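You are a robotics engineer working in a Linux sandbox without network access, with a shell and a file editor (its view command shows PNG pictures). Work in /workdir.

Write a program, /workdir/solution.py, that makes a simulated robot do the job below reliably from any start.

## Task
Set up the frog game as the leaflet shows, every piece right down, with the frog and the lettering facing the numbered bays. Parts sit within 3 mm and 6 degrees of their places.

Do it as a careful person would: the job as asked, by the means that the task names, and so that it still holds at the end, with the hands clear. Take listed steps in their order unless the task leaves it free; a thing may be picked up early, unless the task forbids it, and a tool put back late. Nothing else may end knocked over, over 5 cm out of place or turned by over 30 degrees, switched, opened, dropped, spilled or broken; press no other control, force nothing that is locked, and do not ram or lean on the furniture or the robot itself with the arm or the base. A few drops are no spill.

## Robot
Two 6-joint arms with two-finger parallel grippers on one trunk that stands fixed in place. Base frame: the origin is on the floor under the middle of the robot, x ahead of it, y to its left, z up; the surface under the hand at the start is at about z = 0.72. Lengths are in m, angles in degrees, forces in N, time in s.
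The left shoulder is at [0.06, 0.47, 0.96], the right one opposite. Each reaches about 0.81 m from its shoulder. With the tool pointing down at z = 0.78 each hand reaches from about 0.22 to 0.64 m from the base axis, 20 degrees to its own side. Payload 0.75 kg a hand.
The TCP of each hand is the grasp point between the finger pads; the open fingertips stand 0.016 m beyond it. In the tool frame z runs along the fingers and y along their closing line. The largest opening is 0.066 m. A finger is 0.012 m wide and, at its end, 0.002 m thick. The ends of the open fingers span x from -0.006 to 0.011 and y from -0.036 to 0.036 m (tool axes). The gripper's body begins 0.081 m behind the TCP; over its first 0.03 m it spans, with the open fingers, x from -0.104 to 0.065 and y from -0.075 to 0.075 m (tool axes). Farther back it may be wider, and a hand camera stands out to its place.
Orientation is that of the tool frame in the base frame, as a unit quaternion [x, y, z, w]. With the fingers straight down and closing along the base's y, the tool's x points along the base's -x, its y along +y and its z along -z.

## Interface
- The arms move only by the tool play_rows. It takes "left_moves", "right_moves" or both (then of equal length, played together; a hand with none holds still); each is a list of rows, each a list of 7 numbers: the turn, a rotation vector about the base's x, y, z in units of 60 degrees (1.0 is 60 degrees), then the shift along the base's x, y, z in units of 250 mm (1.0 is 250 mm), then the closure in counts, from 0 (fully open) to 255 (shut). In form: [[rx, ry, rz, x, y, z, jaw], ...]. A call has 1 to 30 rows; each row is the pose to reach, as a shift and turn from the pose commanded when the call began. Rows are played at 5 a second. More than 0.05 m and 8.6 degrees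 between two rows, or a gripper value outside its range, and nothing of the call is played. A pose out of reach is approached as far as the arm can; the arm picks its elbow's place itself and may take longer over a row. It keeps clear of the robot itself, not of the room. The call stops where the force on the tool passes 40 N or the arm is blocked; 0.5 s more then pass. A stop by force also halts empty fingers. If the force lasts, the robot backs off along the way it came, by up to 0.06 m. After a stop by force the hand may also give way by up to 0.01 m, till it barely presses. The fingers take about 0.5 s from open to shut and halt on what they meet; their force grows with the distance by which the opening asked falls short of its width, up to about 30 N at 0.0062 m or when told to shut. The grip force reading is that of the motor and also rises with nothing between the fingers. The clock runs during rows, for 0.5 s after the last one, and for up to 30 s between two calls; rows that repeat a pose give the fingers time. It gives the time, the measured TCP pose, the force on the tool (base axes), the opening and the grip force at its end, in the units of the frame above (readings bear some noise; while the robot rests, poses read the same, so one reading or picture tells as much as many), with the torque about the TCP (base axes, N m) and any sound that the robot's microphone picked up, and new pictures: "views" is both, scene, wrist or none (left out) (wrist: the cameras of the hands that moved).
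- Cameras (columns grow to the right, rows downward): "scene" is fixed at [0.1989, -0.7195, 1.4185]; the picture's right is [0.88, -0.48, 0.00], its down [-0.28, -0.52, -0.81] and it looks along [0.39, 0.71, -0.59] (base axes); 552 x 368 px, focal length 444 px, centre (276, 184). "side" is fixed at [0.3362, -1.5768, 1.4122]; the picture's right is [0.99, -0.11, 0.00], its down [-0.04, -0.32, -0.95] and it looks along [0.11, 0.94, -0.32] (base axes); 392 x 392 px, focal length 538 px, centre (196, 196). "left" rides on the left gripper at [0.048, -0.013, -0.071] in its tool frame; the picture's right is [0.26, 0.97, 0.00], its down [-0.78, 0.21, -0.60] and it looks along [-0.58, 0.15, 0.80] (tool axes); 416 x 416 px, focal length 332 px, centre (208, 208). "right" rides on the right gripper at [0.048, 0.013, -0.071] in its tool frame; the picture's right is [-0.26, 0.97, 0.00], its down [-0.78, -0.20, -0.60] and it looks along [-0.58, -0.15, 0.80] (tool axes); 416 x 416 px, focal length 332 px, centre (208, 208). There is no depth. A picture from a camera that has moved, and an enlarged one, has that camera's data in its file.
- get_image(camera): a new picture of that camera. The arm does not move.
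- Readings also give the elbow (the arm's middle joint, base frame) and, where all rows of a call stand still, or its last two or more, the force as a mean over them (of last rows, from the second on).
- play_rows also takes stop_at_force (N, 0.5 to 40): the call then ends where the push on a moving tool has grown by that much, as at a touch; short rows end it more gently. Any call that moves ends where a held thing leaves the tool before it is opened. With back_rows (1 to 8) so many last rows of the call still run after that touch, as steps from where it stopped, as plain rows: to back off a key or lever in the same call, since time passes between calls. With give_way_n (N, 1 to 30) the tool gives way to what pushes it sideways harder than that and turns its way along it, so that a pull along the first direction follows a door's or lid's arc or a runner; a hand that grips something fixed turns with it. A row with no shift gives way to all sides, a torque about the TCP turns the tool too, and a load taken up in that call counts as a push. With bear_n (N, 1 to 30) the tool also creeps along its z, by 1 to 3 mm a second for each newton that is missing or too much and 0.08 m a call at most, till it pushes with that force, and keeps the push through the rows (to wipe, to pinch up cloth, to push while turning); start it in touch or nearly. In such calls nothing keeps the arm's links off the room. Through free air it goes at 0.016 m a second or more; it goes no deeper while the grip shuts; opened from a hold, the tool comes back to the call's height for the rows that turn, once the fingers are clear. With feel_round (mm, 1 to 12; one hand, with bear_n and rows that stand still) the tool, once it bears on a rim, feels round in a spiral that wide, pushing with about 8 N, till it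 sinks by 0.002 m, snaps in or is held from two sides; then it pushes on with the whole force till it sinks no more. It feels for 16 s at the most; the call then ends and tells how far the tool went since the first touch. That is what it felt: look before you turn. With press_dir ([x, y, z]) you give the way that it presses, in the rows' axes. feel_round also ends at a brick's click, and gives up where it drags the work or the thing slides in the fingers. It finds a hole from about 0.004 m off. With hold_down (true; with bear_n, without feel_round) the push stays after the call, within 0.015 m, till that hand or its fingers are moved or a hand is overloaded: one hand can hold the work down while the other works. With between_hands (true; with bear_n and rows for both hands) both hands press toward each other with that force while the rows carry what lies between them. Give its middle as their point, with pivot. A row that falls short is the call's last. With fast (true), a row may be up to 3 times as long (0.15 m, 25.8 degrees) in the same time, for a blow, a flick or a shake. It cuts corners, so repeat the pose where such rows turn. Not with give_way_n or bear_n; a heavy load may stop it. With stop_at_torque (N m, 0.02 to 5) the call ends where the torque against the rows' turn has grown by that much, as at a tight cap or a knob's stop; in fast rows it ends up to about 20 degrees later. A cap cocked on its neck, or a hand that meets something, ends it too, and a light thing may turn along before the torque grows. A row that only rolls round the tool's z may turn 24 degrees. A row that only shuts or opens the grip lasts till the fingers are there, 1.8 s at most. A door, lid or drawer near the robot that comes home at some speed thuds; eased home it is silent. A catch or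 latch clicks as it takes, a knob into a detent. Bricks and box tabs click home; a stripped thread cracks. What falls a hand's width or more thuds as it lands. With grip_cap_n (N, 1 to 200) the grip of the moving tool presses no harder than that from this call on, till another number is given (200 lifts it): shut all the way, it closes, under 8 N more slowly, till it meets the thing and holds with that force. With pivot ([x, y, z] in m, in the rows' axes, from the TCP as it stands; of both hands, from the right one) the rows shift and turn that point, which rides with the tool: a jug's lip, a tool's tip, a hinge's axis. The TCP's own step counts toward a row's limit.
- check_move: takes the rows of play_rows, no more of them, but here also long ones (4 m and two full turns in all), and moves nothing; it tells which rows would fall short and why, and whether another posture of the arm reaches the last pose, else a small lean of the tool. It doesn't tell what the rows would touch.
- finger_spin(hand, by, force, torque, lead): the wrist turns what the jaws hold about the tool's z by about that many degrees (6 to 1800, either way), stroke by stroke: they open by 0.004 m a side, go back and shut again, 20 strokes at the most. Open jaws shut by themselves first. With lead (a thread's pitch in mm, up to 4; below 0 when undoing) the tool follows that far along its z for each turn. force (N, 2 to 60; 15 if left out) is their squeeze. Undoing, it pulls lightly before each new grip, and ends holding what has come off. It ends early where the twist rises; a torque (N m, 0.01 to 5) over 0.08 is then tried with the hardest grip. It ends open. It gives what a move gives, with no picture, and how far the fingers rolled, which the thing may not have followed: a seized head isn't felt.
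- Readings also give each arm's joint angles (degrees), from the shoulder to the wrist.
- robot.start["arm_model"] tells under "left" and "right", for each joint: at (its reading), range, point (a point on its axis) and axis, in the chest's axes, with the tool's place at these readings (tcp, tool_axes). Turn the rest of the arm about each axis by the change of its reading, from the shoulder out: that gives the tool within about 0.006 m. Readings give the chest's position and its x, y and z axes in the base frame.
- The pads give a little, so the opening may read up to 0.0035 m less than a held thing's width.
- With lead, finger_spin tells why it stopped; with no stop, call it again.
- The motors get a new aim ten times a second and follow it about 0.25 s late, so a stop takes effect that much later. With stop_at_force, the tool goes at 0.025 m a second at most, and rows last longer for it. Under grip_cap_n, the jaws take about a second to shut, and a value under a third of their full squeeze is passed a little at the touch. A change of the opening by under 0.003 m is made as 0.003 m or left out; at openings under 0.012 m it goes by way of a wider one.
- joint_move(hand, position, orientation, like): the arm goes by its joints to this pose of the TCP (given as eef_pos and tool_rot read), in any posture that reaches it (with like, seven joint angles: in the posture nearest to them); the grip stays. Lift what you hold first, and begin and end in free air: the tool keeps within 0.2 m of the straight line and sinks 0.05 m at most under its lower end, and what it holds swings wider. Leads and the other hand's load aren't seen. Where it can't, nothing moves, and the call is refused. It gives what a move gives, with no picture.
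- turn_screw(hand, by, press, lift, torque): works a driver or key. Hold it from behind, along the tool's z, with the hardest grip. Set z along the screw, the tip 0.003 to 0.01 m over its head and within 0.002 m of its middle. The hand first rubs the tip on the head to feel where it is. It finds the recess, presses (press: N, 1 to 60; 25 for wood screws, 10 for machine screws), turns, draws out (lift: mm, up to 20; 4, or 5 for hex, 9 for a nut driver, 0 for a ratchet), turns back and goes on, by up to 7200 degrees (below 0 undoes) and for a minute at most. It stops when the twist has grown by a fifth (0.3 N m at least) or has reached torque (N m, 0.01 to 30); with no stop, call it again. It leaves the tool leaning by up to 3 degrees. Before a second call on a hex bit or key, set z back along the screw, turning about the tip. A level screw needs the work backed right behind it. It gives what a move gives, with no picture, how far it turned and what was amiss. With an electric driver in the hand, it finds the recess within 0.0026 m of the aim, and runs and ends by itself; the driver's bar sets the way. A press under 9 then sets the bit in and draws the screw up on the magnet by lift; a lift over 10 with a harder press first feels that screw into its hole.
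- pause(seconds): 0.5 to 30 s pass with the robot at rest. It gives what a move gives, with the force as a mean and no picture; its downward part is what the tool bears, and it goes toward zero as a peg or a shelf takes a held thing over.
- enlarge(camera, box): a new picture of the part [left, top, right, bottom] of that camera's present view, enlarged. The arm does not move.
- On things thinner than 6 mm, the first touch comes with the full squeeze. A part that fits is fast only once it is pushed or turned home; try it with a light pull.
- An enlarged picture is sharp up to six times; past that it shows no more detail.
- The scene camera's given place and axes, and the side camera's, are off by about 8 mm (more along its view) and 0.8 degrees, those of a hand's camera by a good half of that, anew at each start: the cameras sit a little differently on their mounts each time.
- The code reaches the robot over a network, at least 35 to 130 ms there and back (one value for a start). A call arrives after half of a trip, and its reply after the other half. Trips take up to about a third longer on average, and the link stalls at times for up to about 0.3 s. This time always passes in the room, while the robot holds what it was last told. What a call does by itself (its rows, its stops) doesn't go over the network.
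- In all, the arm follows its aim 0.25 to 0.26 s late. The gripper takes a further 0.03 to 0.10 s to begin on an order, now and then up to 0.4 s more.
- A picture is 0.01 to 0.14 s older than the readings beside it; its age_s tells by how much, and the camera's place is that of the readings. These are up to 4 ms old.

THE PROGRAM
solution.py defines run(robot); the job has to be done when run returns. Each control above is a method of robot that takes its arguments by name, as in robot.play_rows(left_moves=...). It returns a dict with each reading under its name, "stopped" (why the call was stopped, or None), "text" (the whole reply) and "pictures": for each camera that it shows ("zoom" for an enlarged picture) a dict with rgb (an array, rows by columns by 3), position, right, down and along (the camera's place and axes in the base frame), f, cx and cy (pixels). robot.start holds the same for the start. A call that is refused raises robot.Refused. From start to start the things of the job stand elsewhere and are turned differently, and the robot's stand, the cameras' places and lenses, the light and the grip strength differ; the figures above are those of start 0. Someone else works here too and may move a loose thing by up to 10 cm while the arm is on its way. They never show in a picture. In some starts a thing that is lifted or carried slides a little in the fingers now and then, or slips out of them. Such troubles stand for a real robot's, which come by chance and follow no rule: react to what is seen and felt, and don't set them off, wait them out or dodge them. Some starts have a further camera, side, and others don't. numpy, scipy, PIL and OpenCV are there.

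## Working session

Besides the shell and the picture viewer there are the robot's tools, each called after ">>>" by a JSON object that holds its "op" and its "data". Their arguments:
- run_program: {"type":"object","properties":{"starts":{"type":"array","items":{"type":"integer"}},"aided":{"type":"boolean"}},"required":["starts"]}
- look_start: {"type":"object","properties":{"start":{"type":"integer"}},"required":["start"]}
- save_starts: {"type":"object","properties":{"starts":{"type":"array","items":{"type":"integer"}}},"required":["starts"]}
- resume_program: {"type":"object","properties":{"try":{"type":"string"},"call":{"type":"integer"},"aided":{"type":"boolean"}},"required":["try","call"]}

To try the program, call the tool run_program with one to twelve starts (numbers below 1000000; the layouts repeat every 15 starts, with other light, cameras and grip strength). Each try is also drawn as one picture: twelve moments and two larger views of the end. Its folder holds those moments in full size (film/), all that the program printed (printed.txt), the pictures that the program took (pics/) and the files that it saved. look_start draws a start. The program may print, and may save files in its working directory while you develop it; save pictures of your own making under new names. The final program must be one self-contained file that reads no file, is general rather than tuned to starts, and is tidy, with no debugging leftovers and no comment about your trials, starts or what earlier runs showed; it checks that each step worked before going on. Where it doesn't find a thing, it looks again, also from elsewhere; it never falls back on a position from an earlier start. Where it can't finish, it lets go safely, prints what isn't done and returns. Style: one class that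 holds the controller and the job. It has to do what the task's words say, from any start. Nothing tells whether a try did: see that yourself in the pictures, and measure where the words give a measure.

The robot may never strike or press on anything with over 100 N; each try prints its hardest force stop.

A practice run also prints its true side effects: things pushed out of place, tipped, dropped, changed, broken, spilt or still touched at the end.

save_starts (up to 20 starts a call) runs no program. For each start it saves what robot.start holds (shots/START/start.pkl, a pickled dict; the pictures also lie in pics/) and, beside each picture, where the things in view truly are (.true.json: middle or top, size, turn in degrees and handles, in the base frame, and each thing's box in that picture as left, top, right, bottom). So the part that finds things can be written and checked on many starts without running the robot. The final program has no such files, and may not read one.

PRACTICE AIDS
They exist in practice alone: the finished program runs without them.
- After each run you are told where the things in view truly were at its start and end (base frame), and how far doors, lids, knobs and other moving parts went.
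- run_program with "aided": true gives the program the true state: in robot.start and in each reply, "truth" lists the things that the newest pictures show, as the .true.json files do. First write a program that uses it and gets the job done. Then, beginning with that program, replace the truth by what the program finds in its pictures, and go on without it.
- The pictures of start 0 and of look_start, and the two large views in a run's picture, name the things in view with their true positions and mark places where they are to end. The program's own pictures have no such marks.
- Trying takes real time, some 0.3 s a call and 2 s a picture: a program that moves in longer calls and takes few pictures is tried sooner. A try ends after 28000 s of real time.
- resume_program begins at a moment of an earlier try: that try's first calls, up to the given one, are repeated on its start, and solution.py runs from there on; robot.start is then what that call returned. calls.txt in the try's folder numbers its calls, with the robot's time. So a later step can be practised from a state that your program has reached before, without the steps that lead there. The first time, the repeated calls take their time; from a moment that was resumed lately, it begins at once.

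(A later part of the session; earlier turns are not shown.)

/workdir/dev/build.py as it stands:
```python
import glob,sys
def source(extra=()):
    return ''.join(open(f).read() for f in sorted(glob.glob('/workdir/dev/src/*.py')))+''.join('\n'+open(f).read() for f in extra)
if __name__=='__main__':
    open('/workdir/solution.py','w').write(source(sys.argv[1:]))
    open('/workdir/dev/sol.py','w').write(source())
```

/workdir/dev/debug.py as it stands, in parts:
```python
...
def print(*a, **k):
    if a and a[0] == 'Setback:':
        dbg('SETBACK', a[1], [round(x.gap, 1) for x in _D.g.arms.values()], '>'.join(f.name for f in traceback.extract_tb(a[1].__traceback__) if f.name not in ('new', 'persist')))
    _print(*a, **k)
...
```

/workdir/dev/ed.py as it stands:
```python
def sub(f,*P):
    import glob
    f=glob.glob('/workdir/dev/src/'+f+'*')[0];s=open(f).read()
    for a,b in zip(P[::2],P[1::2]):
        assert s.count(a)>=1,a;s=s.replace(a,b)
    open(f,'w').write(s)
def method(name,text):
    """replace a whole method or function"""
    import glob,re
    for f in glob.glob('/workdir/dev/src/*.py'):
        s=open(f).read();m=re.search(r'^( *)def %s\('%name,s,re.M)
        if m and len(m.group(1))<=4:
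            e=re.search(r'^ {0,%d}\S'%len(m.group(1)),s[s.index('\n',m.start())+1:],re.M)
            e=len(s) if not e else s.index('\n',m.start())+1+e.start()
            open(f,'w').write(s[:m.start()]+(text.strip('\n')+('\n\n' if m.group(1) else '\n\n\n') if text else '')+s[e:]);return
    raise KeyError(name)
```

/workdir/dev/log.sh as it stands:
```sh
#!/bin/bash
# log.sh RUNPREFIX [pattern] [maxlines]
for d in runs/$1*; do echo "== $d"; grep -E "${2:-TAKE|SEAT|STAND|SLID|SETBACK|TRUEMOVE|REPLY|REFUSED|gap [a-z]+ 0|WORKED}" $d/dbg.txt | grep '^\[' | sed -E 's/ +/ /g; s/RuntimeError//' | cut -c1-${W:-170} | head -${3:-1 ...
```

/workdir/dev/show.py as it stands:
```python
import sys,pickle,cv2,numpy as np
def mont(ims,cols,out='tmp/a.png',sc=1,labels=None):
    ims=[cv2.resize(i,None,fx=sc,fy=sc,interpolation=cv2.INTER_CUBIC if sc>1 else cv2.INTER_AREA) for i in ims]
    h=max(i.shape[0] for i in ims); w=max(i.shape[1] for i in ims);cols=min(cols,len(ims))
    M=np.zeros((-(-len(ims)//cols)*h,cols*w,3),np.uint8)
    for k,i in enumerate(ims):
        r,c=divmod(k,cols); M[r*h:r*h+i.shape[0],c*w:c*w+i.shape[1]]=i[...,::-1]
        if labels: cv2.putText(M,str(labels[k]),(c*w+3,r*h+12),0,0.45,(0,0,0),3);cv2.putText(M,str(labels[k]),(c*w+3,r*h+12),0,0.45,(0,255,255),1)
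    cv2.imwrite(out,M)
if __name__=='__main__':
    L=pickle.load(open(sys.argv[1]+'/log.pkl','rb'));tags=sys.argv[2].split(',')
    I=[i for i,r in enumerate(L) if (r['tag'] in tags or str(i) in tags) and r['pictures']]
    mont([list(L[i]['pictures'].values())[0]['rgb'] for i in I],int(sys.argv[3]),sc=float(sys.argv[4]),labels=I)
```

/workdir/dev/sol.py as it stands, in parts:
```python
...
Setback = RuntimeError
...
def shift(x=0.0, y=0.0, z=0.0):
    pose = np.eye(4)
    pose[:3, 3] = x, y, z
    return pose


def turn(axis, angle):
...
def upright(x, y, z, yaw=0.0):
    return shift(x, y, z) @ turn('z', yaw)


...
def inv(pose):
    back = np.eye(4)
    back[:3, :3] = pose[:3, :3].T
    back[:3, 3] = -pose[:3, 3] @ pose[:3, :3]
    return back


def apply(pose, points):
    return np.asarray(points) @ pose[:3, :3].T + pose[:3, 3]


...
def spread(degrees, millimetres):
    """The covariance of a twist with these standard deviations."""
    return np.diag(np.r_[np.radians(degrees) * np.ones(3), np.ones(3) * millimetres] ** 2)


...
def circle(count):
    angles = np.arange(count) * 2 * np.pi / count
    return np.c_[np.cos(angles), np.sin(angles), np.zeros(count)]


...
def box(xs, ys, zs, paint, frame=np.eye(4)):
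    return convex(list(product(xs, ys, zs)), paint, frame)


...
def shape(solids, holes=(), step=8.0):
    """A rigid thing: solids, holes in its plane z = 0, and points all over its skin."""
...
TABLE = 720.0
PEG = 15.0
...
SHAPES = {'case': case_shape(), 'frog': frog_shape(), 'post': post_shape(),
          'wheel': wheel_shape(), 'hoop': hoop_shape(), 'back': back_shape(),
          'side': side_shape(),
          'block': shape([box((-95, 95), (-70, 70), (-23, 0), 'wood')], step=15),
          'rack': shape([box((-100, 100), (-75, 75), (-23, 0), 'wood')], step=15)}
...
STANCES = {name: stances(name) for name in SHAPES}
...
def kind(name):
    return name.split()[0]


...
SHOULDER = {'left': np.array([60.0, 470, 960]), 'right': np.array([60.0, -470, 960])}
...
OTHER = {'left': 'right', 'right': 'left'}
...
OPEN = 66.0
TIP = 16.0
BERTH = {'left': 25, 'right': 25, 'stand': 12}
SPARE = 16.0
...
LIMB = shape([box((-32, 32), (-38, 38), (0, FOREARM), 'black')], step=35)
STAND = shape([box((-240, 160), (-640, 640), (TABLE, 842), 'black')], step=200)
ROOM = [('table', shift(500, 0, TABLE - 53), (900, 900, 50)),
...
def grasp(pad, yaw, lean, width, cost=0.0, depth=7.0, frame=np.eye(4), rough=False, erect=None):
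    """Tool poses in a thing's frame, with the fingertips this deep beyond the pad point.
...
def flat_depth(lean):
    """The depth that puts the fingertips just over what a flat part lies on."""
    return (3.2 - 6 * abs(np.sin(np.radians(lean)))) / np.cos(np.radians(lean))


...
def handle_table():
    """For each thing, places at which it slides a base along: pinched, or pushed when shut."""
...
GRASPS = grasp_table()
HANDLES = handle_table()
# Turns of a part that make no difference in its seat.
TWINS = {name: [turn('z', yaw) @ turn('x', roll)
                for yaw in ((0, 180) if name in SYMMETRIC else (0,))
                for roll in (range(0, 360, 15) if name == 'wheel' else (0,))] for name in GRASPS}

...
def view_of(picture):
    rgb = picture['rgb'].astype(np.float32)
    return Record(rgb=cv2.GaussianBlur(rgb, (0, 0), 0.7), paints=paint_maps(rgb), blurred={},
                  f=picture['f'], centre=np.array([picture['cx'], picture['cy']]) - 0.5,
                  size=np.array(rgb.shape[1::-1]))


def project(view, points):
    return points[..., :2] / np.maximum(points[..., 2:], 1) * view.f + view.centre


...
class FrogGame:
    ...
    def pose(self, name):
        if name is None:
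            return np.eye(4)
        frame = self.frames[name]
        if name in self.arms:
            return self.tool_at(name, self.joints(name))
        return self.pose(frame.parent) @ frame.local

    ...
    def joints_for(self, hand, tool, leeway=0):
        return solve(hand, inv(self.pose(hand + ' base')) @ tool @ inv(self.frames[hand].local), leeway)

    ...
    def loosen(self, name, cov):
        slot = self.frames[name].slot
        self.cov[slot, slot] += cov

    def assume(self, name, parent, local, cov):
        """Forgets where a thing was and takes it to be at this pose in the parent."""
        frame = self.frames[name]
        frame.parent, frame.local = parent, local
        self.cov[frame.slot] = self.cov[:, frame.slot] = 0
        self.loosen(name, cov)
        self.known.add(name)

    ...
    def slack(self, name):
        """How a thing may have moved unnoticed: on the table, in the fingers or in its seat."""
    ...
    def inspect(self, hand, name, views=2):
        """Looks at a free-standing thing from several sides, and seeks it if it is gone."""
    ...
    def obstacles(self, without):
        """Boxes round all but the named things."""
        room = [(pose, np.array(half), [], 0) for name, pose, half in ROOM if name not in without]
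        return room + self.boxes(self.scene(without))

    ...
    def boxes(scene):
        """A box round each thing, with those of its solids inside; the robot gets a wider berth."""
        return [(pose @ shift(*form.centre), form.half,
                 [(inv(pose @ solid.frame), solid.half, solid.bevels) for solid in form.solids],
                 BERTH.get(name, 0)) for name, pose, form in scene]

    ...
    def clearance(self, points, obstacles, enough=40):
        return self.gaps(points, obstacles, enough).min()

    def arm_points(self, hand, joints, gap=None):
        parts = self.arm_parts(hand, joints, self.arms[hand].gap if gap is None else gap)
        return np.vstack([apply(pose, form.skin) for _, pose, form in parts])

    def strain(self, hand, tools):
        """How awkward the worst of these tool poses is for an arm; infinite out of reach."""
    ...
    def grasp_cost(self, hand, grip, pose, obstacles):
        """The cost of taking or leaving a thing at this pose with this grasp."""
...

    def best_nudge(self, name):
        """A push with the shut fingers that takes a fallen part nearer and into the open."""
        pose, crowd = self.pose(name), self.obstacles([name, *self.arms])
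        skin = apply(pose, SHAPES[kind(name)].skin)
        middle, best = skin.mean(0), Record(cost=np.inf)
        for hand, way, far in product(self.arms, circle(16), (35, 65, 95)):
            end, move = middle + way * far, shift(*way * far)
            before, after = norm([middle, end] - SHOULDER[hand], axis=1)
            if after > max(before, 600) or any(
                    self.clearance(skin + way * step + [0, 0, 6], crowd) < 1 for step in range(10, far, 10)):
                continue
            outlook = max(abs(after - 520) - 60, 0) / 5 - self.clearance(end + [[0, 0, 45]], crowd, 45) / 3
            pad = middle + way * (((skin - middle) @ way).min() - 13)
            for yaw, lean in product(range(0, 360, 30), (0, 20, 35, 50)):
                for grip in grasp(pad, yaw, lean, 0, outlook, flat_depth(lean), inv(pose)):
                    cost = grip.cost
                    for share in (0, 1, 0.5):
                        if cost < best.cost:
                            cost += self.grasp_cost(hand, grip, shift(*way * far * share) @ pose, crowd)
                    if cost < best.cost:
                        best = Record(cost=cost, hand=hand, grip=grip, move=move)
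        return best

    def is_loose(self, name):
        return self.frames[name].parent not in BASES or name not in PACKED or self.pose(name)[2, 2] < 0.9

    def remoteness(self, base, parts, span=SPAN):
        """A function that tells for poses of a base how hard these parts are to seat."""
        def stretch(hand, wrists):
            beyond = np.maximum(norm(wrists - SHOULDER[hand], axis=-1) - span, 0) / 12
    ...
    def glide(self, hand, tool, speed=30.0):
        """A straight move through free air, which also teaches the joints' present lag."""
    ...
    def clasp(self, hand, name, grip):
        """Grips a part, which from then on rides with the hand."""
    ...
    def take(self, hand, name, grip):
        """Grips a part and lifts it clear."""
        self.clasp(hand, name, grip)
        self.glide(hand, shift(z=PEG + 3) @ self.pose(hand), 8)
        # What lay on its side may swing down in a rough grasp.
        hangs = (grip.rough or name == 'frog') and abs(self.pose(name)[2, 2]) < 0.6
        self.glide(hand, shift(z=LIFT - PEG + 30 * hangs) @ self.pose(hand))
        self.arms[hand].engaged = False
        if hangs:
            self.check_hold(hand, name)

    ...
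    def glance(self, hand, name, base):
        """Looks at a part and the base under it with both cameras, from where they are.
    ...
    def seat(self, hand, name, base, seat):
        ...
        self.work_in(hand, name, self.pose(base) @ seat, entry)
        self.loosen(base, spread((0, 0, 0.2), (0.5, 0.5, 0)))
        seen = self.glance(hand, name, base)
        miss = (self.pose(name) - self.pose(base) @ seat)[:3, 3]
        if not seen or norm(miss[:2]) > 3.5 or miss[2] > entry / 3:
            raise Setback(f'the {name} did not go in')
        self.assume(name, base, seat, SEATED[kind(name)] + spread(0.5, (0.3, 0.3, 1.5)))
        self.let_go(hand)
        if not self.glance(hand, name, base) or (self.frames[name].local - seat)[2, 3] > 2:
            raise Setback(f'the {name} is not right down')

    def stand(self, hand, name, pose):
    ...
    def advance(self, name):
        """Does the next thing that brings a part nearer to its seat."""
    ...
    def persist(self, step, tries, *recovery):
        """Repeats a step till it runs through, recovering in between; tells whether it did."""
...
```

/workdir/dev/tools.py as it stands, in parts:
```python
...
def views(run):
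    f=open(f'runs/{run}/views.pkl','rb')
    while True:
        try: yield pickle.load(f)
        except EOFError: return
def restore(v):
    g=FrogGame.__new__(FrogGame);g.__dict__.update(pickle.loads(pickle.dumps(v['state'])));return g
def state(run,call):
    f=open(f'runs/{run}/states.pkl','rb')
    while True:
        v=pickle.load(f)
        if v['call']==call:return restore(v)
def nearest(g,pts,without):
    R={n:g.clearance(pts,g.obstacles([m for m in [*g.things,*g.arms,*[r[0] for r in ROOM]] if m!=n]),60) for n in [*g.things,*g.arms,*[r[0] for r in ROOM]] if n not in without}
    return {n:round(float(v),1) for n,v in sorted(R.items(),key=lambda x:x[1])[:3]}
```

```bash
cd /workdir && cat > tmp/t.py <<'EOF'
import sys;sys.path.insert(0,'dev')
from tools import *
ims=[];last=None
for run in ('040_start310','040_start308'):
  for v in views(run):
    if v['cam'] not in('left','right'):continue
    g=restore(v);view=view_of(v['pic']);cam=g.pose(v['cam']+' camera')
    P=np.array([(160,y,842) for y in range(-400,400,10)]);s=apply(inv(cam),P);px=project(view,s);ok=((px>10)&(px<406)).all(1)&(s[:,2]>50)
    if ok.sum()>10:
        ang=np.degrees(np.arctan2(cam[2,3]-842,cam[0,3]-160))
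        if any(abs(ang-a)<14 for a,_ in ims):continue
        im=view.rgb.clip(0,255).astype('u1').copy()
        for (x,z),c in (((160,842),(255,0,0)),((175,842),(0,255,0)),((160,857),(0,100,255))):
            for p in project(view,apply(inv(cam),P[ok]*[0,1,0]+[x,0,z])):cv2.circle(im,tuple(p.astype(int)),1,c,-1)
        cv2.putText(im,f"{v['n']} {ang:.0f}",(5,15),0,.5,(255,255,0));ims.append((ang,im))
ims.sort(key=lambda x:x[0]);I=[i for _,i in ims][:8];I+=[I[0]*0]*(-len(I)%4)
cv2.imwrite('tmp/a.png',np.vstack([np.hstack(I[i:i+4]) for i in range(0,len(I),4)])[...,::-1])
EOF
OMP_NUM_THREADS=1 python3 tmp/t.py
```

```text
(no output)
```

View /workdir/tmp/a.png

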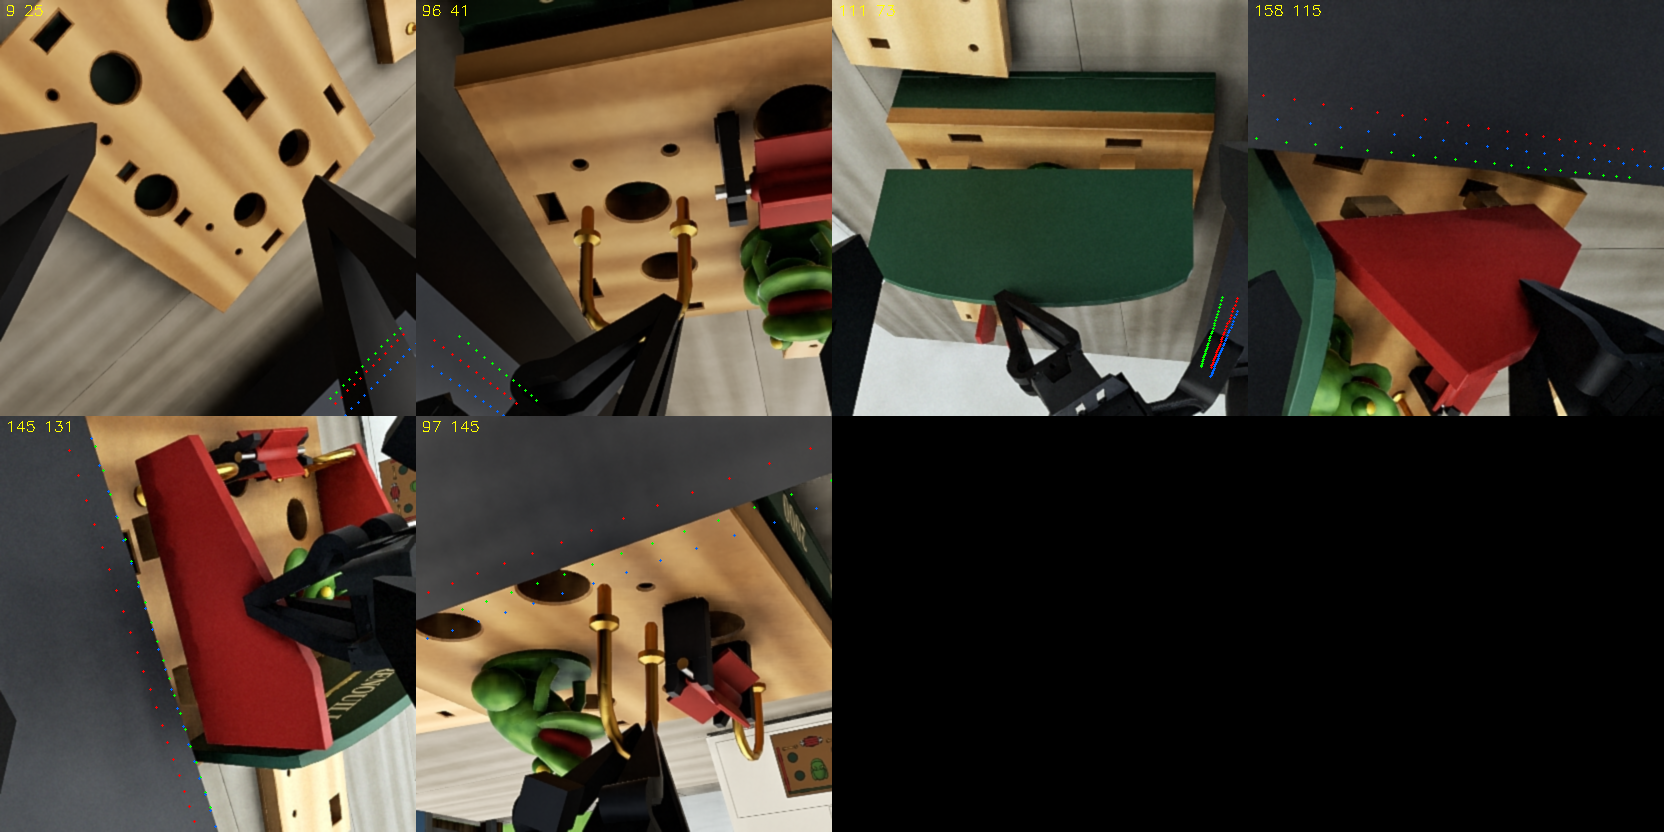

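```bash
cd /workdir && sed -n 205,307p dev/src/45_look.py; sed -n 60,167p dev/src/30_filter.py
```

```text
                return view_of(self.robot.enlarge(camera=hand, box=corners)['pictures']['zoom'])
        return view_of(self.robot.get_image(camera=hand)['pictures'][hand])

    def face(self, hand, points, distance, elevation, earlier=(), ignore=(), paint=None):
        """Takes a hand to where its camera sees the points, unlike in the earlier postures.

        It avoids a background that looks like their paint."""
        target, mount = points.mean(0), self.frames[hand + ' camera'].local
        options = []
        for _ in range(2500):
            azimuth, roll = self.random.uniform(-180, 180, 2)
            camera = (upright(*target, azimuth) @ turn('y', 90 + self.random.uniform(*elevation))
                      @ turn('z', roll) @ shift(z=-self.random.uniform(*distance)) @ turn('x', -12))
            joints = self.joints_for(hand, camera @ inv(mount))
            if joints is not None and joints[2] > 46:
                options.append((joints, camera[:3, 3]))
                if len(options) == 90:
                    break
        if not options:
            return False
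        postures, eyes = map(np.array, zip(*options))
        starts, ends = np.repeat(eyes, len(points), 0), np.tile(points, (len(eyes), 1))
        depth, _, behind = cast(self.scene([hand, *ignore]), starts, ends)
        plain = (depth > norm(ends - starts, axis=1) - 4) & ~np.isin(behind, ALIKE.get(paint, ()))
        merit = 6 * plain.reshape(len(eyes), -1).mean(1)
        merit -= np.abs(postures - self.joints(hand)) @ PACE / 90
        if len(earlier):
            before = unit(np.array([(self.tool_at(hand, joints) @ mount)[:3, 3] for joints in earlier]) - target)
            apart = np.degrees(np.arccos(np.clip(unit(eyes - target) @ before.T, -1, 1)))
            merit += 2 * ramp(apart.min(1), 0, 60)
            merit += ramp(norm(postures[:, None] - earlier, axis=2).min(1), 0, 100) * (len(earlier) > 1) * 2
        obstacles = self.obstacles([hand])
        lowest = TABLE + (110 if self.known == set(self.things) else 170)

        def roomy(joints):
            skin = self.arm_points(hand, joints)
            return skin[:, 2].min() > lowest and self.clearance(skin, obstacles) > 35

        for joints in islice(filter(roomy, postures[np.argsort(-merit)]), 12):
            if self.route(hand, joints, 30):
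                self.travel(hand, joints, False)
                return True
        return False

    def landmarks(self, name, pose=None):
        """A few points spread over a thing; of the case, over its deck."""
        if name == 'case':
            points = np.array([(*hole[:2], 0) for hole in SHAPES[name].holes])
        else:
            points = np.vstack([apply(local, SHAPES[kind(member)].skin) for member, local in self.members(name)])
            points = points[self.random.permutation(len(points))[:30]]
        return apply(self.pose(name) if pose is None else pose, points)

    def seek(self, names, hand=None):
        """Looks the table over, part by part, till these free-standing things are found."""
        missing, last = list(names), self.last_seen(names[0])[:2]
        looks = [(np.array(spot), 340) for spot in SURVEY]
        if last.any():
            looks = [(last, 340)] + sorted(looks, key=lambda look: norm(look[0] - last))
            small = SHAPES[kind(names[0])].half.max() < 40
            looks[:0] = [(last + step[:2], 220) for step in [np.zeros(3), *circle(5) * 80]] if small else looks[:1]
        for spot, distance in looks * 2:
            viewer = hand or ('left' if spot[1] > 0 else 'right')
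            points = np.array([[*spot, TABLE + distance / 5]])
            if self.face(viewer, points, (distance, 1.4 * distance), (45, 85), ignore=self.things):
                view = self.picture(viewer)
                for base in BASES if names[0] in self.lost else ():
                    self.observe(view, viewer, base)
                missing = [name for name in missing if not self.discover(view, viewer, name)]
            if not missing:
                return
        raise Setback('cannot find: ' + ', '.join(missing))

    def count_riders(self, view, hand, base):
        """Breaks off if a part is missing from a base."""
        for name in self.family(base)[1:]:
            if self.observe(view, hand, name) is False:
                self.lose(name)
                raise Setback(f'the {name} has left the {base}')

    def inspect(self, hand, name, views=2):
        """Looks at a free-standing thing from several sides, and seeks it if it is gone."""
        earlier = []
        size = norm(SHAPES[kind(name)].half)
        for _ in range(views + 4):
            if not any(self.face(hand, self.landmarks(name), (160 + 0.6 * size, far + 0.6 * size), (low, 80),
                                 earlier, self.family(name)[name == 'case':])
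                       for far, low in ((260, 35), (480, 20))):
                raise Setback(f'cannot get a view of the {name}')
            view = self.picture(hand, self.landmarks(name))
            seen = self.observe(view, hand, name)
            if not seen and name in BASES and self.observe(view, hand, name, bare=True):
                self.count_riders(view, hand, name)
            earlier.append(self.joints(hand))
            views -= bool(seen and (self.facing or name != 'back board'))
            if views == 0:
                return
            if seen is False and not self.discover(self.picture(hand), hand, name):
                self.seek([name], hand)
        if name in self.lost:
            self.lose(name)
        raise Setback(f'cannot make out the {name}')

        return self.arms[hand].read + self.arms[hand].offsets

    def tool_at(self, hand, joints):
        return self.pose(hand + ' base') @ links(hand, joints)[-1] @ self.frames[hand].local

    def joints_for(self, hand, tool, leeway=0):
        return solve(hand, inv(self.pose(hand + ' base')) @ tool @ inv(self.frames[hand].local), leeway)

    def sensitivity(self, name):
        """How a frame moves, as a twist in the base frame, with the filter's state."""
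        matrix = np.zeros((6, len(self.cov)))
        while name is not None:
            matrix[:, self.frames[name].slot] = adjoint(self.pose(name))
            if name in self.arms:
                matrix[:, self.arms[name].slot] = joint_twists(name, self.joints(name), self.pose(name + ' base'))
            name = self.frames[name].parent
        return matrix

    def relative(self, name, other):
        """The same, in the frame's own axes and as seen from another frame."""
        return adjoint(inv(self.pose(name))) @ (self.sensitivity(name) - self.sensitivity(other))

    def correct(self, matrix, information, pull):
        """The Kalman update for a measurement of matrix @ state, in information form."""
        cross = self.cov @ matrix.T
        gain = cross @ np.linalg.inv(np.eye(6) + information @ matrix @ cross)
        change = gain @ pull
        self.cov = self.cov - gain @ information @ cross.T
        # A large correction is only as good as its linearisation.
        self.cov = (self.cov + self.cov.T) / 2 + np.diag((0.06 * change) ** 2)
        for frame in self.frames.values():
            frame.local = frame.local @ exp(change[frame.slot])
        for arm in self.arms.values():
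            arm.offsets = arm.offsets + change[arm.slot]

    def loosen(self, name, cov):
        slot = self.frames[name].slot
        self.cov[slot, slot] += cov

    def assume(self, name, parent, local, cov):
        """Forgets where a thing was and takes it to be at this pose in the parent."""
        frame = self.frames[name]
        frame.parent, frame.local = parent, local
        self.cov[frame.slot] = self.cov[:, frame.slot] = 0
        self.loosen(name, cov)
        self.known.add(name)

    def attach(self, name, parent):
        """Lets a thing ride with another frame from now on."""
        frame = self.frames[name]
        step = np.eye(len(self.cov))
        step[frame.slot] = self.relative(name, parent)
        self.cov = step @ self.cov @ step.T
        frame.local, frame.parent = inv(self.pose(parent)) @ self.pose(name), parent

    def lose(self, name):
        self.attach(name, None)
        self.lost.setdefault(name, self.pose(name)[:3, 3])
        self.known.discard(name)
        self.done.discard(name)

    def take_readings(self, reply):
        for hand, arm in self.arms.items():
            read = read_joints(hand, reply)
            moved = norm(read - arm.read)
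            arm.read, arm.gap = read, reply[hand + '_finger_gap'] * 1000
            arm.force = np.array(reply[hand + '_ft_force'])
            if moved > 0.2:
                # What the calibration does not explain fades as the posture changes.
                frame, kept = self.frames[hand], 0.9 * np.exp(-moved / 20)
                frame.local = exp(log(frame.local) * kept)
                self.cov[frame.slot] *= kept
                self.cov[:, frame.slot] *= kept
                self.loosen(hand, spread(0.12, 0.5) * (1 - kept ** 2))
        return reply

    def family(self, name):
        """A thing and all that rides on it."""
        riders = [other for other in self.things
                  if other in self.known and self.frames[other].parent == name]
        return [name] + [member for rider in riders for member in self.family(rider)]

    def weight(self, name):
        return sum(WEIGHT.get(kind(member), 0) for member in self.family(name))

    def held(self, hand):
        return next(iter(self.family(hand)[1:]), None)

    def root(self, name):
        """The free-standing or held thing on which this one rides."""
        parent = self.frames[name].parent
        return self.root(parent) if parent in self.things else name

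    def arm_parts(self, hand, joints, gap):
        frames = [self.pose(hand + ' base') @ frame for frame in links(hand, joints)]
        parts = [(frames[1] @ turn('y', ELBOW_SET), LIMB), (frames[2], LIMB), (frames[-1], PALM)]
        parts += [(frames[-1] @ turn('z', side) @ shift(y=gap / 2), FINGER) for side in (0, 180)]
        return [(hand, pose, form) for pose, form in parts]

    def scene(self, without=()):
        """Name, pose and shape of all that is known to be there, the arms included."""
        scene = [(name, self.pose(name), SHAPES[kind(name)])
                 for name in self.things if name in self.known]
        scene.append(('stand', np.eye(4), STAND))
        for hand, arm in self.arms.items():
            scene += self.arm_parts(hand, self.joints(hand), arm.gap)
        return [item for item in scene if item[0] not in without]
```

```bash
cd /workdir && cat dev/kstray.py; SC=.9 COLS=4 python3 dev/view.py 040_start300 22:frog 23:frog 27:=frog 30:frog | tail -4
```

```text
# kinematic test of small parts dropped near where they were taken: args kind count seed
from tools import *
from multiprocessing import Pool
a=sys.argv[1:];sys.argv=sys.argv[:1]
from ksim import K
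def one(i):
    rng=np.random.default_rng(i);g=game();g.__class__=K;g.log=[];layout(g,i%15);t=time.time()
    n=rng.choice([p for p in SEATS if kind(p)==a[0]]).item()
    for p in SEATS:
        if p==n:break
        g.assume(p,'case',SEATS[p],spread(0,0));g.done.add(p)
    for _ in range(6):
        if g.frames[n].parent not in g.arms:at=g.pose(n)[:2,3];g.advance(n)
    g.log=[];form=SHAPES[kind(n)];g.lose(n)
    while True:
        xy=at+rng.normal(size=2)*45;b=next((b for b in BASES if g.overhang([*xy,0],b)<-3),None);S=STANCES[kind(n)];st=S[rng.integers(min(2,len(S)))]
        P=upright(*xy,g.pose(b)[2,3] if b else 720,rng.uniform(0,360))
        if g.clearance(apply(P@st,form.skin),g.obstacles([n,b,'table',*g.arms]))>0:how=str(b);break
        if not b:
            st=resting(kind(n),turn('x',rng.choice([-28,28]))@st)
            if 0<g.clearance(apply(P@st,form.skin),g.obstacles([n,'table',*g.arms]))<4:how='lean';break
    g.assume(n,b,inv(g.pose(b))@P@st,spread(0,0))
    try:
        for _ in range(12):
            if n not in g.done:g.advance(n)
    except Setback as e:g.log.append('FAIL '+str(e)[:12]+' free%d'%len(g.pick_options(n,g.things)))
    return n in g.done,f"{i} {n} {how} {xy.round()} {' '.join(g.log)}",len(g.log)
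if __name__=='__main__':
    R=Pool(2).map(one,eval(a[1]),1)
    print(a[0],sum(r[0] for r in R),'of',len(R),'steps',sorted(Counter(r[2] for r in R).items()))
    for r in R:
        if not r[0] or a[2:]:print(r[1][:150])
22 frog None
23 frog True
30 frog True
```

View /workdir/tmp/a.png

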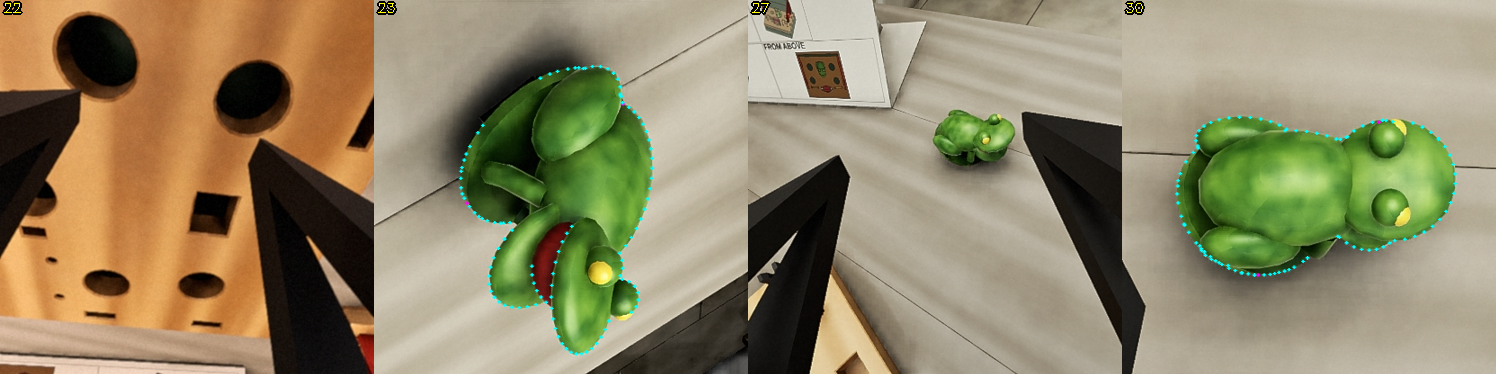

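```bash
cd /workdir && cat > tmp/e.py <<'EOF'
import sys;sys.path.insert(0,'dev')
from ed import *
sub('20',"STAND = shape([box((-240, 160), (-640, 640), (TABLE, 842), 'black')], step=200)",
"""STAND = shape([box((-250, 172), (-650, 650), (TABLE, 848), 'black'),
               box((172, 188), (-650, 650), (802, 835), 'black')], step=200)""",
"BERTH = {'left': 25, 'right': 25, 'stand': 12}","BERTH = 25.0")
sub('50',"BERTH.get(name, 0))","BERTH * (name in OTHER))","the robot gets a wider berth","the arms get a wider berth")
method('best_nudge','''
    def best_nudge(self, name):
        """A way to take a fallen part nearer and into the open without lifting it.

        The shut fingers push it; the round frog can also be dragged in a skew grip."""
        pose, crowd = self.pose(name), self.obstacles([name, *self.arms])
        skin = apply(pose, SHAPES[kind(name)].skin)
        middle, best = skin.mean(0), Record(cost=np.inf)
        drags = {hand: [grip for grip in DRAGS if name == 'frog' and self.grasp_cost(hand, grip, pose, crowd) < np.inf]
                 for hand in self.arms}
        for hand, way, far in product(self.arms, circle(16), (95, 65, 35)):
            end, move = middle + way * far, shift(*way * far)
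            before, after = norm([middle, end] - SHOULDER[hand], axis=1)
            if after > max(before, 600) or any(
                    self.clearance(skin + way * step + [0, 0, 6], crowd) < 1 for step in range(10, far, 10)):
                continue
            outlook = max(abs(after - 520) - 60, 0) / 5 - self.clearance(end + [[0, 0, 45]], crowd, 45) / 3
            pad = middle + way * (((skin - middle) @ way).min() - 13)
            pushes = [grip for yaw, lean in product(range(0, 360, 30), (0, 20, 35, 50))
                      for grip in grasp(pad, yaw, lean, 0, 20, flat_depth(lean), inv(pose))]
            for grip in drags[hand] + pushes:
                cost = outlook + grip.cost
                for share in (0, 1, 0.5):
                    if cost < best.cost:
                        cost += self.grasp_cost(hand, grip, shift(*way * far * share) @ pose, crowd)
                if cost < best.cost:
                    best = Record(cost=cost, hand=hand, grip=grip, move=move)
        return best
''')
sub('20','''HANDLES = handle_table()
''','''HANDLES = handle_table()
DRAGS = [Record(tool=grip.tool @ shift(z=8) @ turn('x', skew) @ shift(z=-5), width=grip.width, rough=True,
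                erect=None, cost=grip.cost / 2 + abs(skew) / 5, opening=min(OPEN, grip.opening + abs(skew) / 3))
         for grip in GRASPS['frog'] for skew in (-30, -15, 0, 15, 30)]
''')
sub('70','''        self.clasp(hand, name, grip)
        self.glide(hand, shift(z=PEG + 3) @ self.pose(hand), 8)
''','''        base, seat = self.frames[name].parent, self.frames[name].local
        self.clasp(hand, name, grip)
        start = self.pose(hand)
        self.glide(hand, shift(z=PEG + 3) @ start, 8)
''','''        self.arms[hand].engaged = False
        if hangs:
''','''        if base and (self.pose(hand) - start)[2, 3] < PEG + 8:
            self.glide(hand, start, 10)
            self.failures[hand, id(grip)] += 1
            self.assume(name, base, seat, spread(4, 3))
            raise Setback(f'the {name} does not come free')
        self.arms[hand].engaged = False
        if hangs:
''','''        if not self.glance(hand, name, base) or (self.frames[name].local - seat)[2, 3] > 2:
            raise Setback(f'the {name} is not right down')
''','''        if not self.glance(hand, name, base) or not self.sits(name, base, seat):
            self.loosen(name, self.slack(name))
            self.inspect(hand, name, 3)
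            if not self.sits(name, base, seat):
                raise Setback(f'the {name} is not right down')

    def sits(self, name, base, seat):
        miss = (self.frames[name].local - seat)[:3, 3]
        return self.frames[name].parent == base and norm(miss[:2]) < 3 and miss[2] < 2
''')
EOF
python3 tmp/e.py; cat > tmp/t.py <<'EOF'
import sys;sys.path.insert(0,'dev')
from tools import *
g=state('040_start300',int(sys.argv[1]));t=time.time();p=g.best_nudge('frog');print(p.cost,p.grip.width,p.grip.cost,p.move[:3,3],time.time()-t)
rng=np.random.default_rng(0);crowd=g.obstacles(['frog','left','right'])
for k,st in enumerate(STANCES['frog']):
    out=[]
    for R in (690,720,745,765):
        a=b=0
        for yaw in range(0,360,15):
            P=upright(60+R*.97,-470+R*.243,720,yaw)@st
            ok=any(g.grasp_cost('right',grip,P,crowd)<np.inf for grip in GRASPS['frog']);a+=ok
            b+=ok or any(g.grasp_cost('right',grip,P,crowd)<np.inf for grip in DRAGS)
        out.append((a,b))
    print(k,out,flush=True)
EOF
grep ADVANCE runs/040_start300/dbg.txt | head -3; OMP_NUM_THREADS=1 python3 tmp/t.py $(grep ADVANCE runs/040_start300/dbg.txt | sed -n 2p | sed -E 's/\[([0-9]+).*/\1/')
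```

```text
[45 129s] ADVANCE frog
[61 170s] ADVANCE frog
[100 265s] ADVANCE frog
14.149788825994415 16.3 6.25 [-87.77 -36.35   0.  ] 0.5730087757110596
0 [(20, 24), (16, 24), (12, 13), (7, 8)]
1 [(14, 21), (13, 15), (10, 11), (2, 3)]
2 [(11, 21), (8, 18), (2, 10), (0, 0)]
3 [(11, 21), (9, 19), (2, 10), (0, 0)]
4 [(12, 22), (8, 21), (3, 13), (0, 0)]
5 [(12, 23), (9, 21), (3, 13), (0, 0)]
6 [(12, 24), (10, 21), (7, 12), (2, 3)]
7 [(13, 24), (11, 21), (8, 13), (1, 2)]
8 [(21, 24), (9, 24), (0, 16), (0, 0)]
9 [(10, 24), (5, 13), (2, 10), (0, 7)]
```

```bash
cd /workdir && cat > tmp/t.py <<'EOF'
import sys;sys.path.insert(0,'dev')
from tools import *
for c in (100,):
    g=state('040_start300',c);t=time.time();p=g.best_nudge('frog');print(p.cost,p.grip.width,p.grip.cost,p.move[:3,3],time.time()-t)
P=g.pose('frog');print(P)
for grip in DRAGS:
    tool=P@grip.tool;j=g.joints_for('right',tool,8)
    if j is not None and tool[2,2]<-.1: print(grip.width,round(grip.cost,1),tool[:3,2],tool[:3,1],j.round(),round(g.strain('right',[tool,tool@shift(z=-60),shift(z=45)@tool]),1),list(nearest(g,g.arm_points('right',j,grip.opening),['frog','left','right']).items())[0])
EOF
OMP_NUM_THREADS=1 python3 tmp/t.py | head -60
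```

```text
9.229040077026548 39 4.333333333333334 [-87.77 -36.35   0.  ] 0.7431027889251709
[[   1.     -0.03    0.02  759.48]
 [   0.03    0.84   -0.54 -288.96]
 [  -0.      0.54    0.84  739.13]
 [   0.      0.      0.      1.  ]]
16.3 9.2 [ 0.6   0.71 -0.38] [0.16 0.36 0.92] [ -3.  74.  41.  82.  48. -21.] inf ('table', 25.5)
16.3 12.2 [ 0.53  0.59 -0.61] [0.31 0.53 0.79] [-1. 71. 37. 56. 46.  3.] inf ('table', 41.5)
16.3 9.2 [ 0.6   0.71 -0.38] [-0.16 -0.36 -0.92] [ -3.  74.  41.  82.  48. 159.] inf ('table', 25.5)
16.3 10.5 [ 0.53  0.59 -0.61] [0.31 0.53 0.79] [-0. 73. 33. 54. 47.  5.] inf ('table', 40.6)
39 5.5 [ 0.6   0.64 -0.49] [0.15 0.51 0.85] [  0.  74.  39.  72.  42. -16.] inf ('table', 19.2)
39 8.5 [ 0.54  0.48 -0.69] [0.3  0.66 0.69] [ 3. 74. 31. 41. 44. 12.] inf ('table', 23.0)
39 8.5 [ 0.54  0.48 -0.69] [-0.3  -0.66 -0.69] [   3.   74.   31.   41.   44. -168.] inf ('table', 22.8)
39 5.5 [ 0.6   0.64 -0.49] [-0.15 -0.51 -0.85] [  0.  74.  39.  72.  42. 164.] inf ('table', 18.9)
16.3 6.2 [ 0.74  0.66 -0.11] [-0.    0.17  0.99] [ -2.  74.  53. 117.  50. -51.] inf ('table', -3.5)
16.3 9.2 [ 0.72  0.59 -0.36] [0.19 0.33 0.92] [ -1.  67.  56.  99.  38. -36.] inf ('table', 22.8)
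16.3 12.2 [ 0.65  0.49 -0.59] [0.37 0.48 0.8 ] [ 1. 64. 52. 64. 32. -2.] 2.3 ('table', 40.9)
16.3 9.2 [ 0.72  0.59 -0.36] [-0.19 -0.33 -0.92] [ -1.  67.  56.  99.  38. 144.] inf ('table', 22.7)
16.3 6.2 [ 0.74  0.66 -0.11] [ 0.   -0.17 -0.99] [ -2.  74.  53. 117.  50. 129.] inf ('table', -3.6)
16.3 7.5 [ 0.72  0.59 -0.36] [0.19 0.33 0.92] [ -0.  69.  54.  98.  37. -34.] inf ('table', 22.0)
16.3 10.5 [ 0.65  0.49 -0.59] [0.37 0.48 0.8 ] [ 2. 66. 49. 62. 32.  1.] 3.2 ('table', 40.2)
16.3 7.5 [ 0.72  0.59 -0.36] [-0.19 -0.33 -0.92] [ -0.  69.  54.  98.  37. 146.] inf ('table', 21.9)
39 2.5 [ 0.74  0.63 -0.21] [-0.01  0.33  0.94] [  0.  75.  50. 112.  43. -53.] inf ('table', -6.7)
39 5.5 [ 0.72  0.53 -0.45] [0.18 0.48 0.86] [  2.  68.  53.  91.  30. -33.] inf ('table', 18.6)
39 8.5 [ 0.65  0.39 -0.66] [0.36 0.6  0.71] [ 5. 67. 47. 45. 27. 12.] 3.9 ('table', 22.0)
39 8.5 [ 0.65  0.39 -0.66] [-0.36 -0.6  -0.71] [   5.   67.   47.   45.   28. -168.] inf ('table', 21.8)
39 5.5 [ 0.72  0.53 -0.45] [-0.18 -0.48 -0.86] [  2.  68.  53.  90.  30. 147.] inf ('table', 18.3)
39 2.5 [ 0.74  0.63 -0.21] [ 0.01 -0.33 -0.94] [  0.  75.  50. 112.  43. 127.] inf ('table', -6.9)
39 4.3 [ 0.72  0.53 -0.45] [0.18 0.48 0.86] [  3.  70.  50.  88.  30. -30.] inf ('table', 17.1)
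39 7.3 [ 0.65  0.39 -0.66] [0.36 0.6  0.71] [ 5. 69. 43. 43. 28. 15.] inf ('table', 20.5)
39 7.3 [ 0.65  0.39 -0.66] [-0.36 -0.6  -0.71] [   6.   69.   43.   43.   29. -165.] inf ('table', 20.3)
39 4.3 [ 0.72  0.53 -0.45] [-0.18 -0.48 -0.86] [  3.  70.  50.  88.  30. 150.] inf ('table', 16.9)
16.3 9.2 [ 0.82  0.46 -0.34] [0.22 0.3  0.93] [  2.  64.  65. 122.  30. -54.] 1.8 ('table', 19.8)
16.3 12.2 [ 0.74  0.37 -0.57] [0.42 0.41 0.81] [ 4. 61. 61. 76. 19. -8.] 2.5 ('table', 40.3)
16.3 12.2 [ 0.74  0.37 -0.57] [-0.42 -0.41 -0.81] [  4.  61.  61.  76.  19. 172.] inf ('table', 40.1)
16.3 9.2 [ 0.82  0.46 -0.34] [-0.22 -0.3  -0.93] [  2.  64.  65. 122.  30. 126.] 1.8 ('table', 19.7)
16.3 7.5 [ 0.82  0.46 -0.34] [0.22 0.3  0.93] [  3.  65.  63. 121.  29. -52.] 2.2 ('table', 19.2)
16.3 10.5 [ 0.74  0.37 -0.57] [0.42 0.41 0.81] [ 4. 62. 58. 71. 19. -3.] 2.8 ('table', 39.7)
16.3 7.5 [ 0.82  0.46 -0.34] [-0.22 -0.3  -0.93] [  3.  65.  63. 120.  30. 128.] 2.2 ('table', 19.1)
39 2.5 [ 0.85  0.5  -0.17] [-0.01  0.33  0.94] [  3.  72.  59. 134.  40. -73.] inf ('table', -11.4)
39 5.5 [ 0.82  0.4  -0.41] [0.21 0.45 0.87] [  5.  65.  61. 120.  22. -58.] 3.1 ('table', 14.8)
39 8.5 [ 0.74  0.27 -0.62] [0.42 0.53 0.74] [ 8. 64. 55. 46. 14. 17.] inf ('table', 21.0)
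39 8.5 [ 0.74  0.27 -0.62] [-0.42 -0.53 -0.74] [   8.   64.   55.   46.   14. -163.] inf ('table', 20.8)
39 5.5 [ 0.82  0.4  -0.41] [-0.21 -0.45 -0.87] [  5.  65.  61. 120.  22. 122.] 3.1 ('table', 14.7)
39 2.5 [ 0.85  0.5  -0.17] [ 0.01 -0.33 -0.94] [  3.  72.  59. 134.  40. 107.] inf ('table', -11.5)
39 1.3 [ 0.85  0.5  -0.17] [-0.01  0.33  0.94] [  3.  73.  56. 133.  38. -71.] inf ('table', -12.5)
39 4.3 [ 0.82  0.4  -0.41] [0.21 0.45 0.87] [  5.  67.  58. 117.  21. -55.] 3.9 ('table', 13.7)
39 7.3 [ 0.74  0.27 -0.62] [0.42 0.53 0.74] [ 8. 65. 52. 41. 15. 22.] inf ('table', 19.9)
39 7.3 [ 0.74  0.27 -0.62] [-0.42 -0.53 -0.74] [   8.   65.   52.   41.   15. -158.] inf ('table', 19.6)
39 4.3 [ 0.82  0.4  -0.41] [-0.21 -0.45 -0.87] [  5.  67.  58. 117.  21. 125.] 3.9 ('table', 13.5)
39 1.3 [ 0.85  0.5  -0.17] [ 0.01 -0.33 -0.94] [  3.  73.  56. 133.  38. 109.] inf ('table', -12.7)
16.3 9.2 [ 0.9   0.31 -0.31] [0.24 0.26 0.94] [  6.  62.  70. 151.  27. -77.] 1.7 ('table', 16.6)
16.3 12.2 [ 0.8   0.24 -0.55] [0.46 0.33 0.82] [  7.  59.  66. 101.   8. -26.] inf ('table', 39.6)
16.3 12.2 [ 0.8   0.24 -0.55] [-0.46 -0.33 -0.82] [  7.  59.  66. 100.   8. 154.] inf ('table', 39.5)
16.3 9.2 [ 0.9   0.31 -0.31] [-0.24 -0.26 -0.94] [  6.  62.  70. 151.  27. 103.] 1.7 ('table', 16.4)
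16.3 7.5 [ 0.9   0.31 -0.31] [0.24 0.26 0.94] [  6.  63.  68. 150.  26. -76.] 2.0 ('table', 16.1)
16.3 10.5 [ 0.8   0.24 -0.55] [0.46 0.33 0.82] [  7.  61.  63.  90.   8. -15.] inf ('table', 39.2)
16.3 10.5 [ 0.8   0.24 -0.55] [-0.46 -0.33 -0.82] [  7.  61.  63.  90.   8. 165.] inf ('table', 39.0)
16.3 7.5 [ 0.9   0.31 -0.31] [-0.24 -0.26 -0.94] [  6.  63.  68. 150.  26. 104.] 2.0 ('table', 16.0)
39 2.5 [ 0.93  0.36 -0.11] [-0.01  0.33  0.94] [  6.  71.  63. 157.  40. -91.] inf ('table', -16.2)
39 5.5 [ 0.9   0.26 -0.36] [0.23 0.41 0.88] [  8.  65.  65. 159.  20. -92.] inf ('table', 9.1)
```

```bash
cd /workdir && cat dev/x4.py dev/x6.py; cat > dev/xr.py <<'EOF'
RESUME=('040_start300',100)
def experiment(g):
    def step():
        for _ in range(12):
            if 'frog' not in g.done: g.advance('frog')
    print(g.persist(step, 6, g.take_stock), g.done)
EOF
python3 dev/build.py dev/debug.py dev/xr.py
```

```text
def experiment(g):
    def frog():
        for _ in range(8):
            if 'frog' not in g.done: g.advance('frog')
    g.persist(g.survey,2) and g.persist(frog,3,g.take_stock)
# injects one drop for each part named in DROP
DROP=['post 1','post 2','hoop 1','hoop 2']
_X=Record(left={},rng=None)
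_play=FrogGame.play
def _dropping(g,hand,commands,**o):
    n=g.held(hand)
    if n in _X.left:
        k=_X.left[n];commands=list(commands)
        if k<len(commands):
            del _X.left[n];a=g.arms[hand];_play(g,hand,commands[:k+1]);dbg('INJECT',n,_P(g.pose(n)))
            a.jaw=float(max(0,255*(1-(a.gap+7)/OPEN)));_play(g,hand,[a.command]*2)
            a.jaw=255.;_play(g,hand,[a.command]*3)
            if a.gap>1.5: _X.left[n]=8;return _dropping(g,hand,commands[k:])
            for e in g.arms.values(): e.in_step=False
            return False
        _X.left[n]-=len(commands)
    return _play(g,hand,commands,**o)
FrogGame.play=_dropping
def experiment(g):
    rng=np.random.default_rng(int(g.robot.start['pictures']['left']['rgb'].sum()))
    _X.left={n:int(rng.integers(16,42)) for n in DROP}
    g.persist(g.survey,2);g.order=[n for n in g.order if n in DROP or n in globals().get('ALSO',())]
    g.tidy_up=g.review=None
    def go():
        n=g.pending()[0]
        for _ in range(10):
            if n not in g.done: g.advance(n)
    while g.pending():
        n=g.pending()[0];g.persist(go,5,g.take_stock)
        if n not in g.done:
            print('FAILED',n);g.order.remove(n);g.persist(g.clear_hands,2)
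```

>>> {"op": "resume_program", "data": {"try": "040_start300", "call": 100, "aided": true}}

```text
start 300: the program ran to its end; ended at 564 s after 116 calls; force stops 0; side effects: none; picture: runs/041_start300/film.png
truly, at the start (base frame, m): frog game case middle [0.503, 0.09, 0.751], turned 3.0 degrees; back board middle [0.582, 0.418, 0.795], turned -75.0 degrees; side board middle [0.529, 0.404, 0.778], turned -75.0 degrees; side board middle [0.476, 0.389, 0.778], turned -75.0 degrees; brass hoop middle [0.443, -0.202, 0.763], turned -108.0 degrees; mill post middle [0.527, -0.203, 0.758], turned -108.0 degrees; brass hoop middle [0.416, -0.288, 0.763], turned -108.0 degrees; mill post middle [0.512, -0.25, 0.758], turned -108.0 degrees; mill wheel middle [0.53, -0.09, 0.735], turned -174.0 degrees; iron frog middle [0.779, -0.27, 0.765], turned 12.0 degrees; fittings block middle [0.472, -0.259, 0.731], turned -108.0 degrees; board rack middle [0.529, 0.404, 0.731], turned -75.0 degrees
truly, at the end (base frame, m): frog game case middle [0.351, 0.019, 0.751], turned 9.0 degrees; back board middle [0.582, 0.418, 0.795], turned -75.0 degrees; side board middle [0.529, 0.404, 0.778], turned -75.0 degrees; side board middle [0.476, 0.389, 0.778], turned -75.0 degrees; brass hoop middle [0.443, -0.202, 0.763], turned -108.0 degrees; mill post middle [0.527, -0.203, 0.758], turned -108.0 degrees; brass hoop middle [0.416, -0.288, 0.763], turned -108.0 degrees; mill post middle [0.512, -0.25, 0.758], turned -108.0 degrees; mill wheel middle [0.53, -0.09, 0.735], turned -174.0 degrees; iron frog middle [0.345, 0.052, 0.812], turned 9.0 degrees; board rack middle [0.529, 0.404, 0.731], turned -75.0 degrees; fittings block middle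 [0.472, -0.259, 0.731], turned -108.0 degrees; leaflet middle [0.818, 0.082, 0.853], turned -74.0 degrees
True {'frog'}
calls 216 pics 40 cpu 42
```

```bash
cd /workdir; W=170 dev/log.sh 041 'TAKE|SEAT|STAND|SLID|SETBACK|TRUEMOVE|REPLY|NUDGE|DRAWN|gap [a-z]+ 0|DISCOVER.*True' 40
```

```text
== runs/041_start300
[102 268s] SLIDE right case case w 35 at [ -0. -102. 3.] (370.9,21.8,782.0 y13.3) -> (348.8,23.4,782.0 y8.8)
[112 297s] gap right 0 32.0
[117 308s] TRUEMOVE case [371. 25. 751.] [351. 19. 751.] 9.0 0
[117 308s] SLID (350.1,15.1,782.0 y9.0)
[120 313s] NUDGE frog (759.6,-289.0,739.3 y1.9) 9.18 [-87.77 -36.35 0. ]
[127 334s] gap right 0 39.2
[133 351s] TRUEMOVE frog [ 763. -304. 760.] [ 674. -341. 760.] 1.0 33
[136 359s] DISCOVER #9 right frog True err [-1.1 -5.3 0.9] yaw -0.2 tilt 33 9.8s
[152 403s] NUDGE frog (671.9,-325.1,739.3 y0.7) -11.5 [-95. 0. 0.]
[160 429s] gap right 0 46.4
[166 445s] TRUEMOVE frog [ 674. -341. 760.] [ 582. -341. 760.] -5.0 33
[169 450s] DISCOVER #21 right frog True err [-2.9 -5.6 0.9] yaw -0.8 tilt 33 7.9s
[185 490s] TAKE right frog w 41 cost 0.64 z [ 0.08 0.79 -0.6 ] (581.2,-325.0,739.2 y-5.7)
[193 510s] gap right 0 40.0
[193 510s] DRAWN [ -5. 54. 76. 61. 67. -124.] [-10. 0.6 5.6]
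[195 517s] SEAT right frog case (344.0,54.6,782.0 y8.9)
```

```bash
cd /workdir && sed -e "s/^DROP=.*/DROP=['frog']/" -e 's/integers(16,42)/integers(8,36)/' -e 's/g.persist(go,5/g.persist(go,4/' dev/x6.py > dev/x7.py && python3 dev/build.py dev/debug.py dev/x7.py
```

```text
(no output)
```

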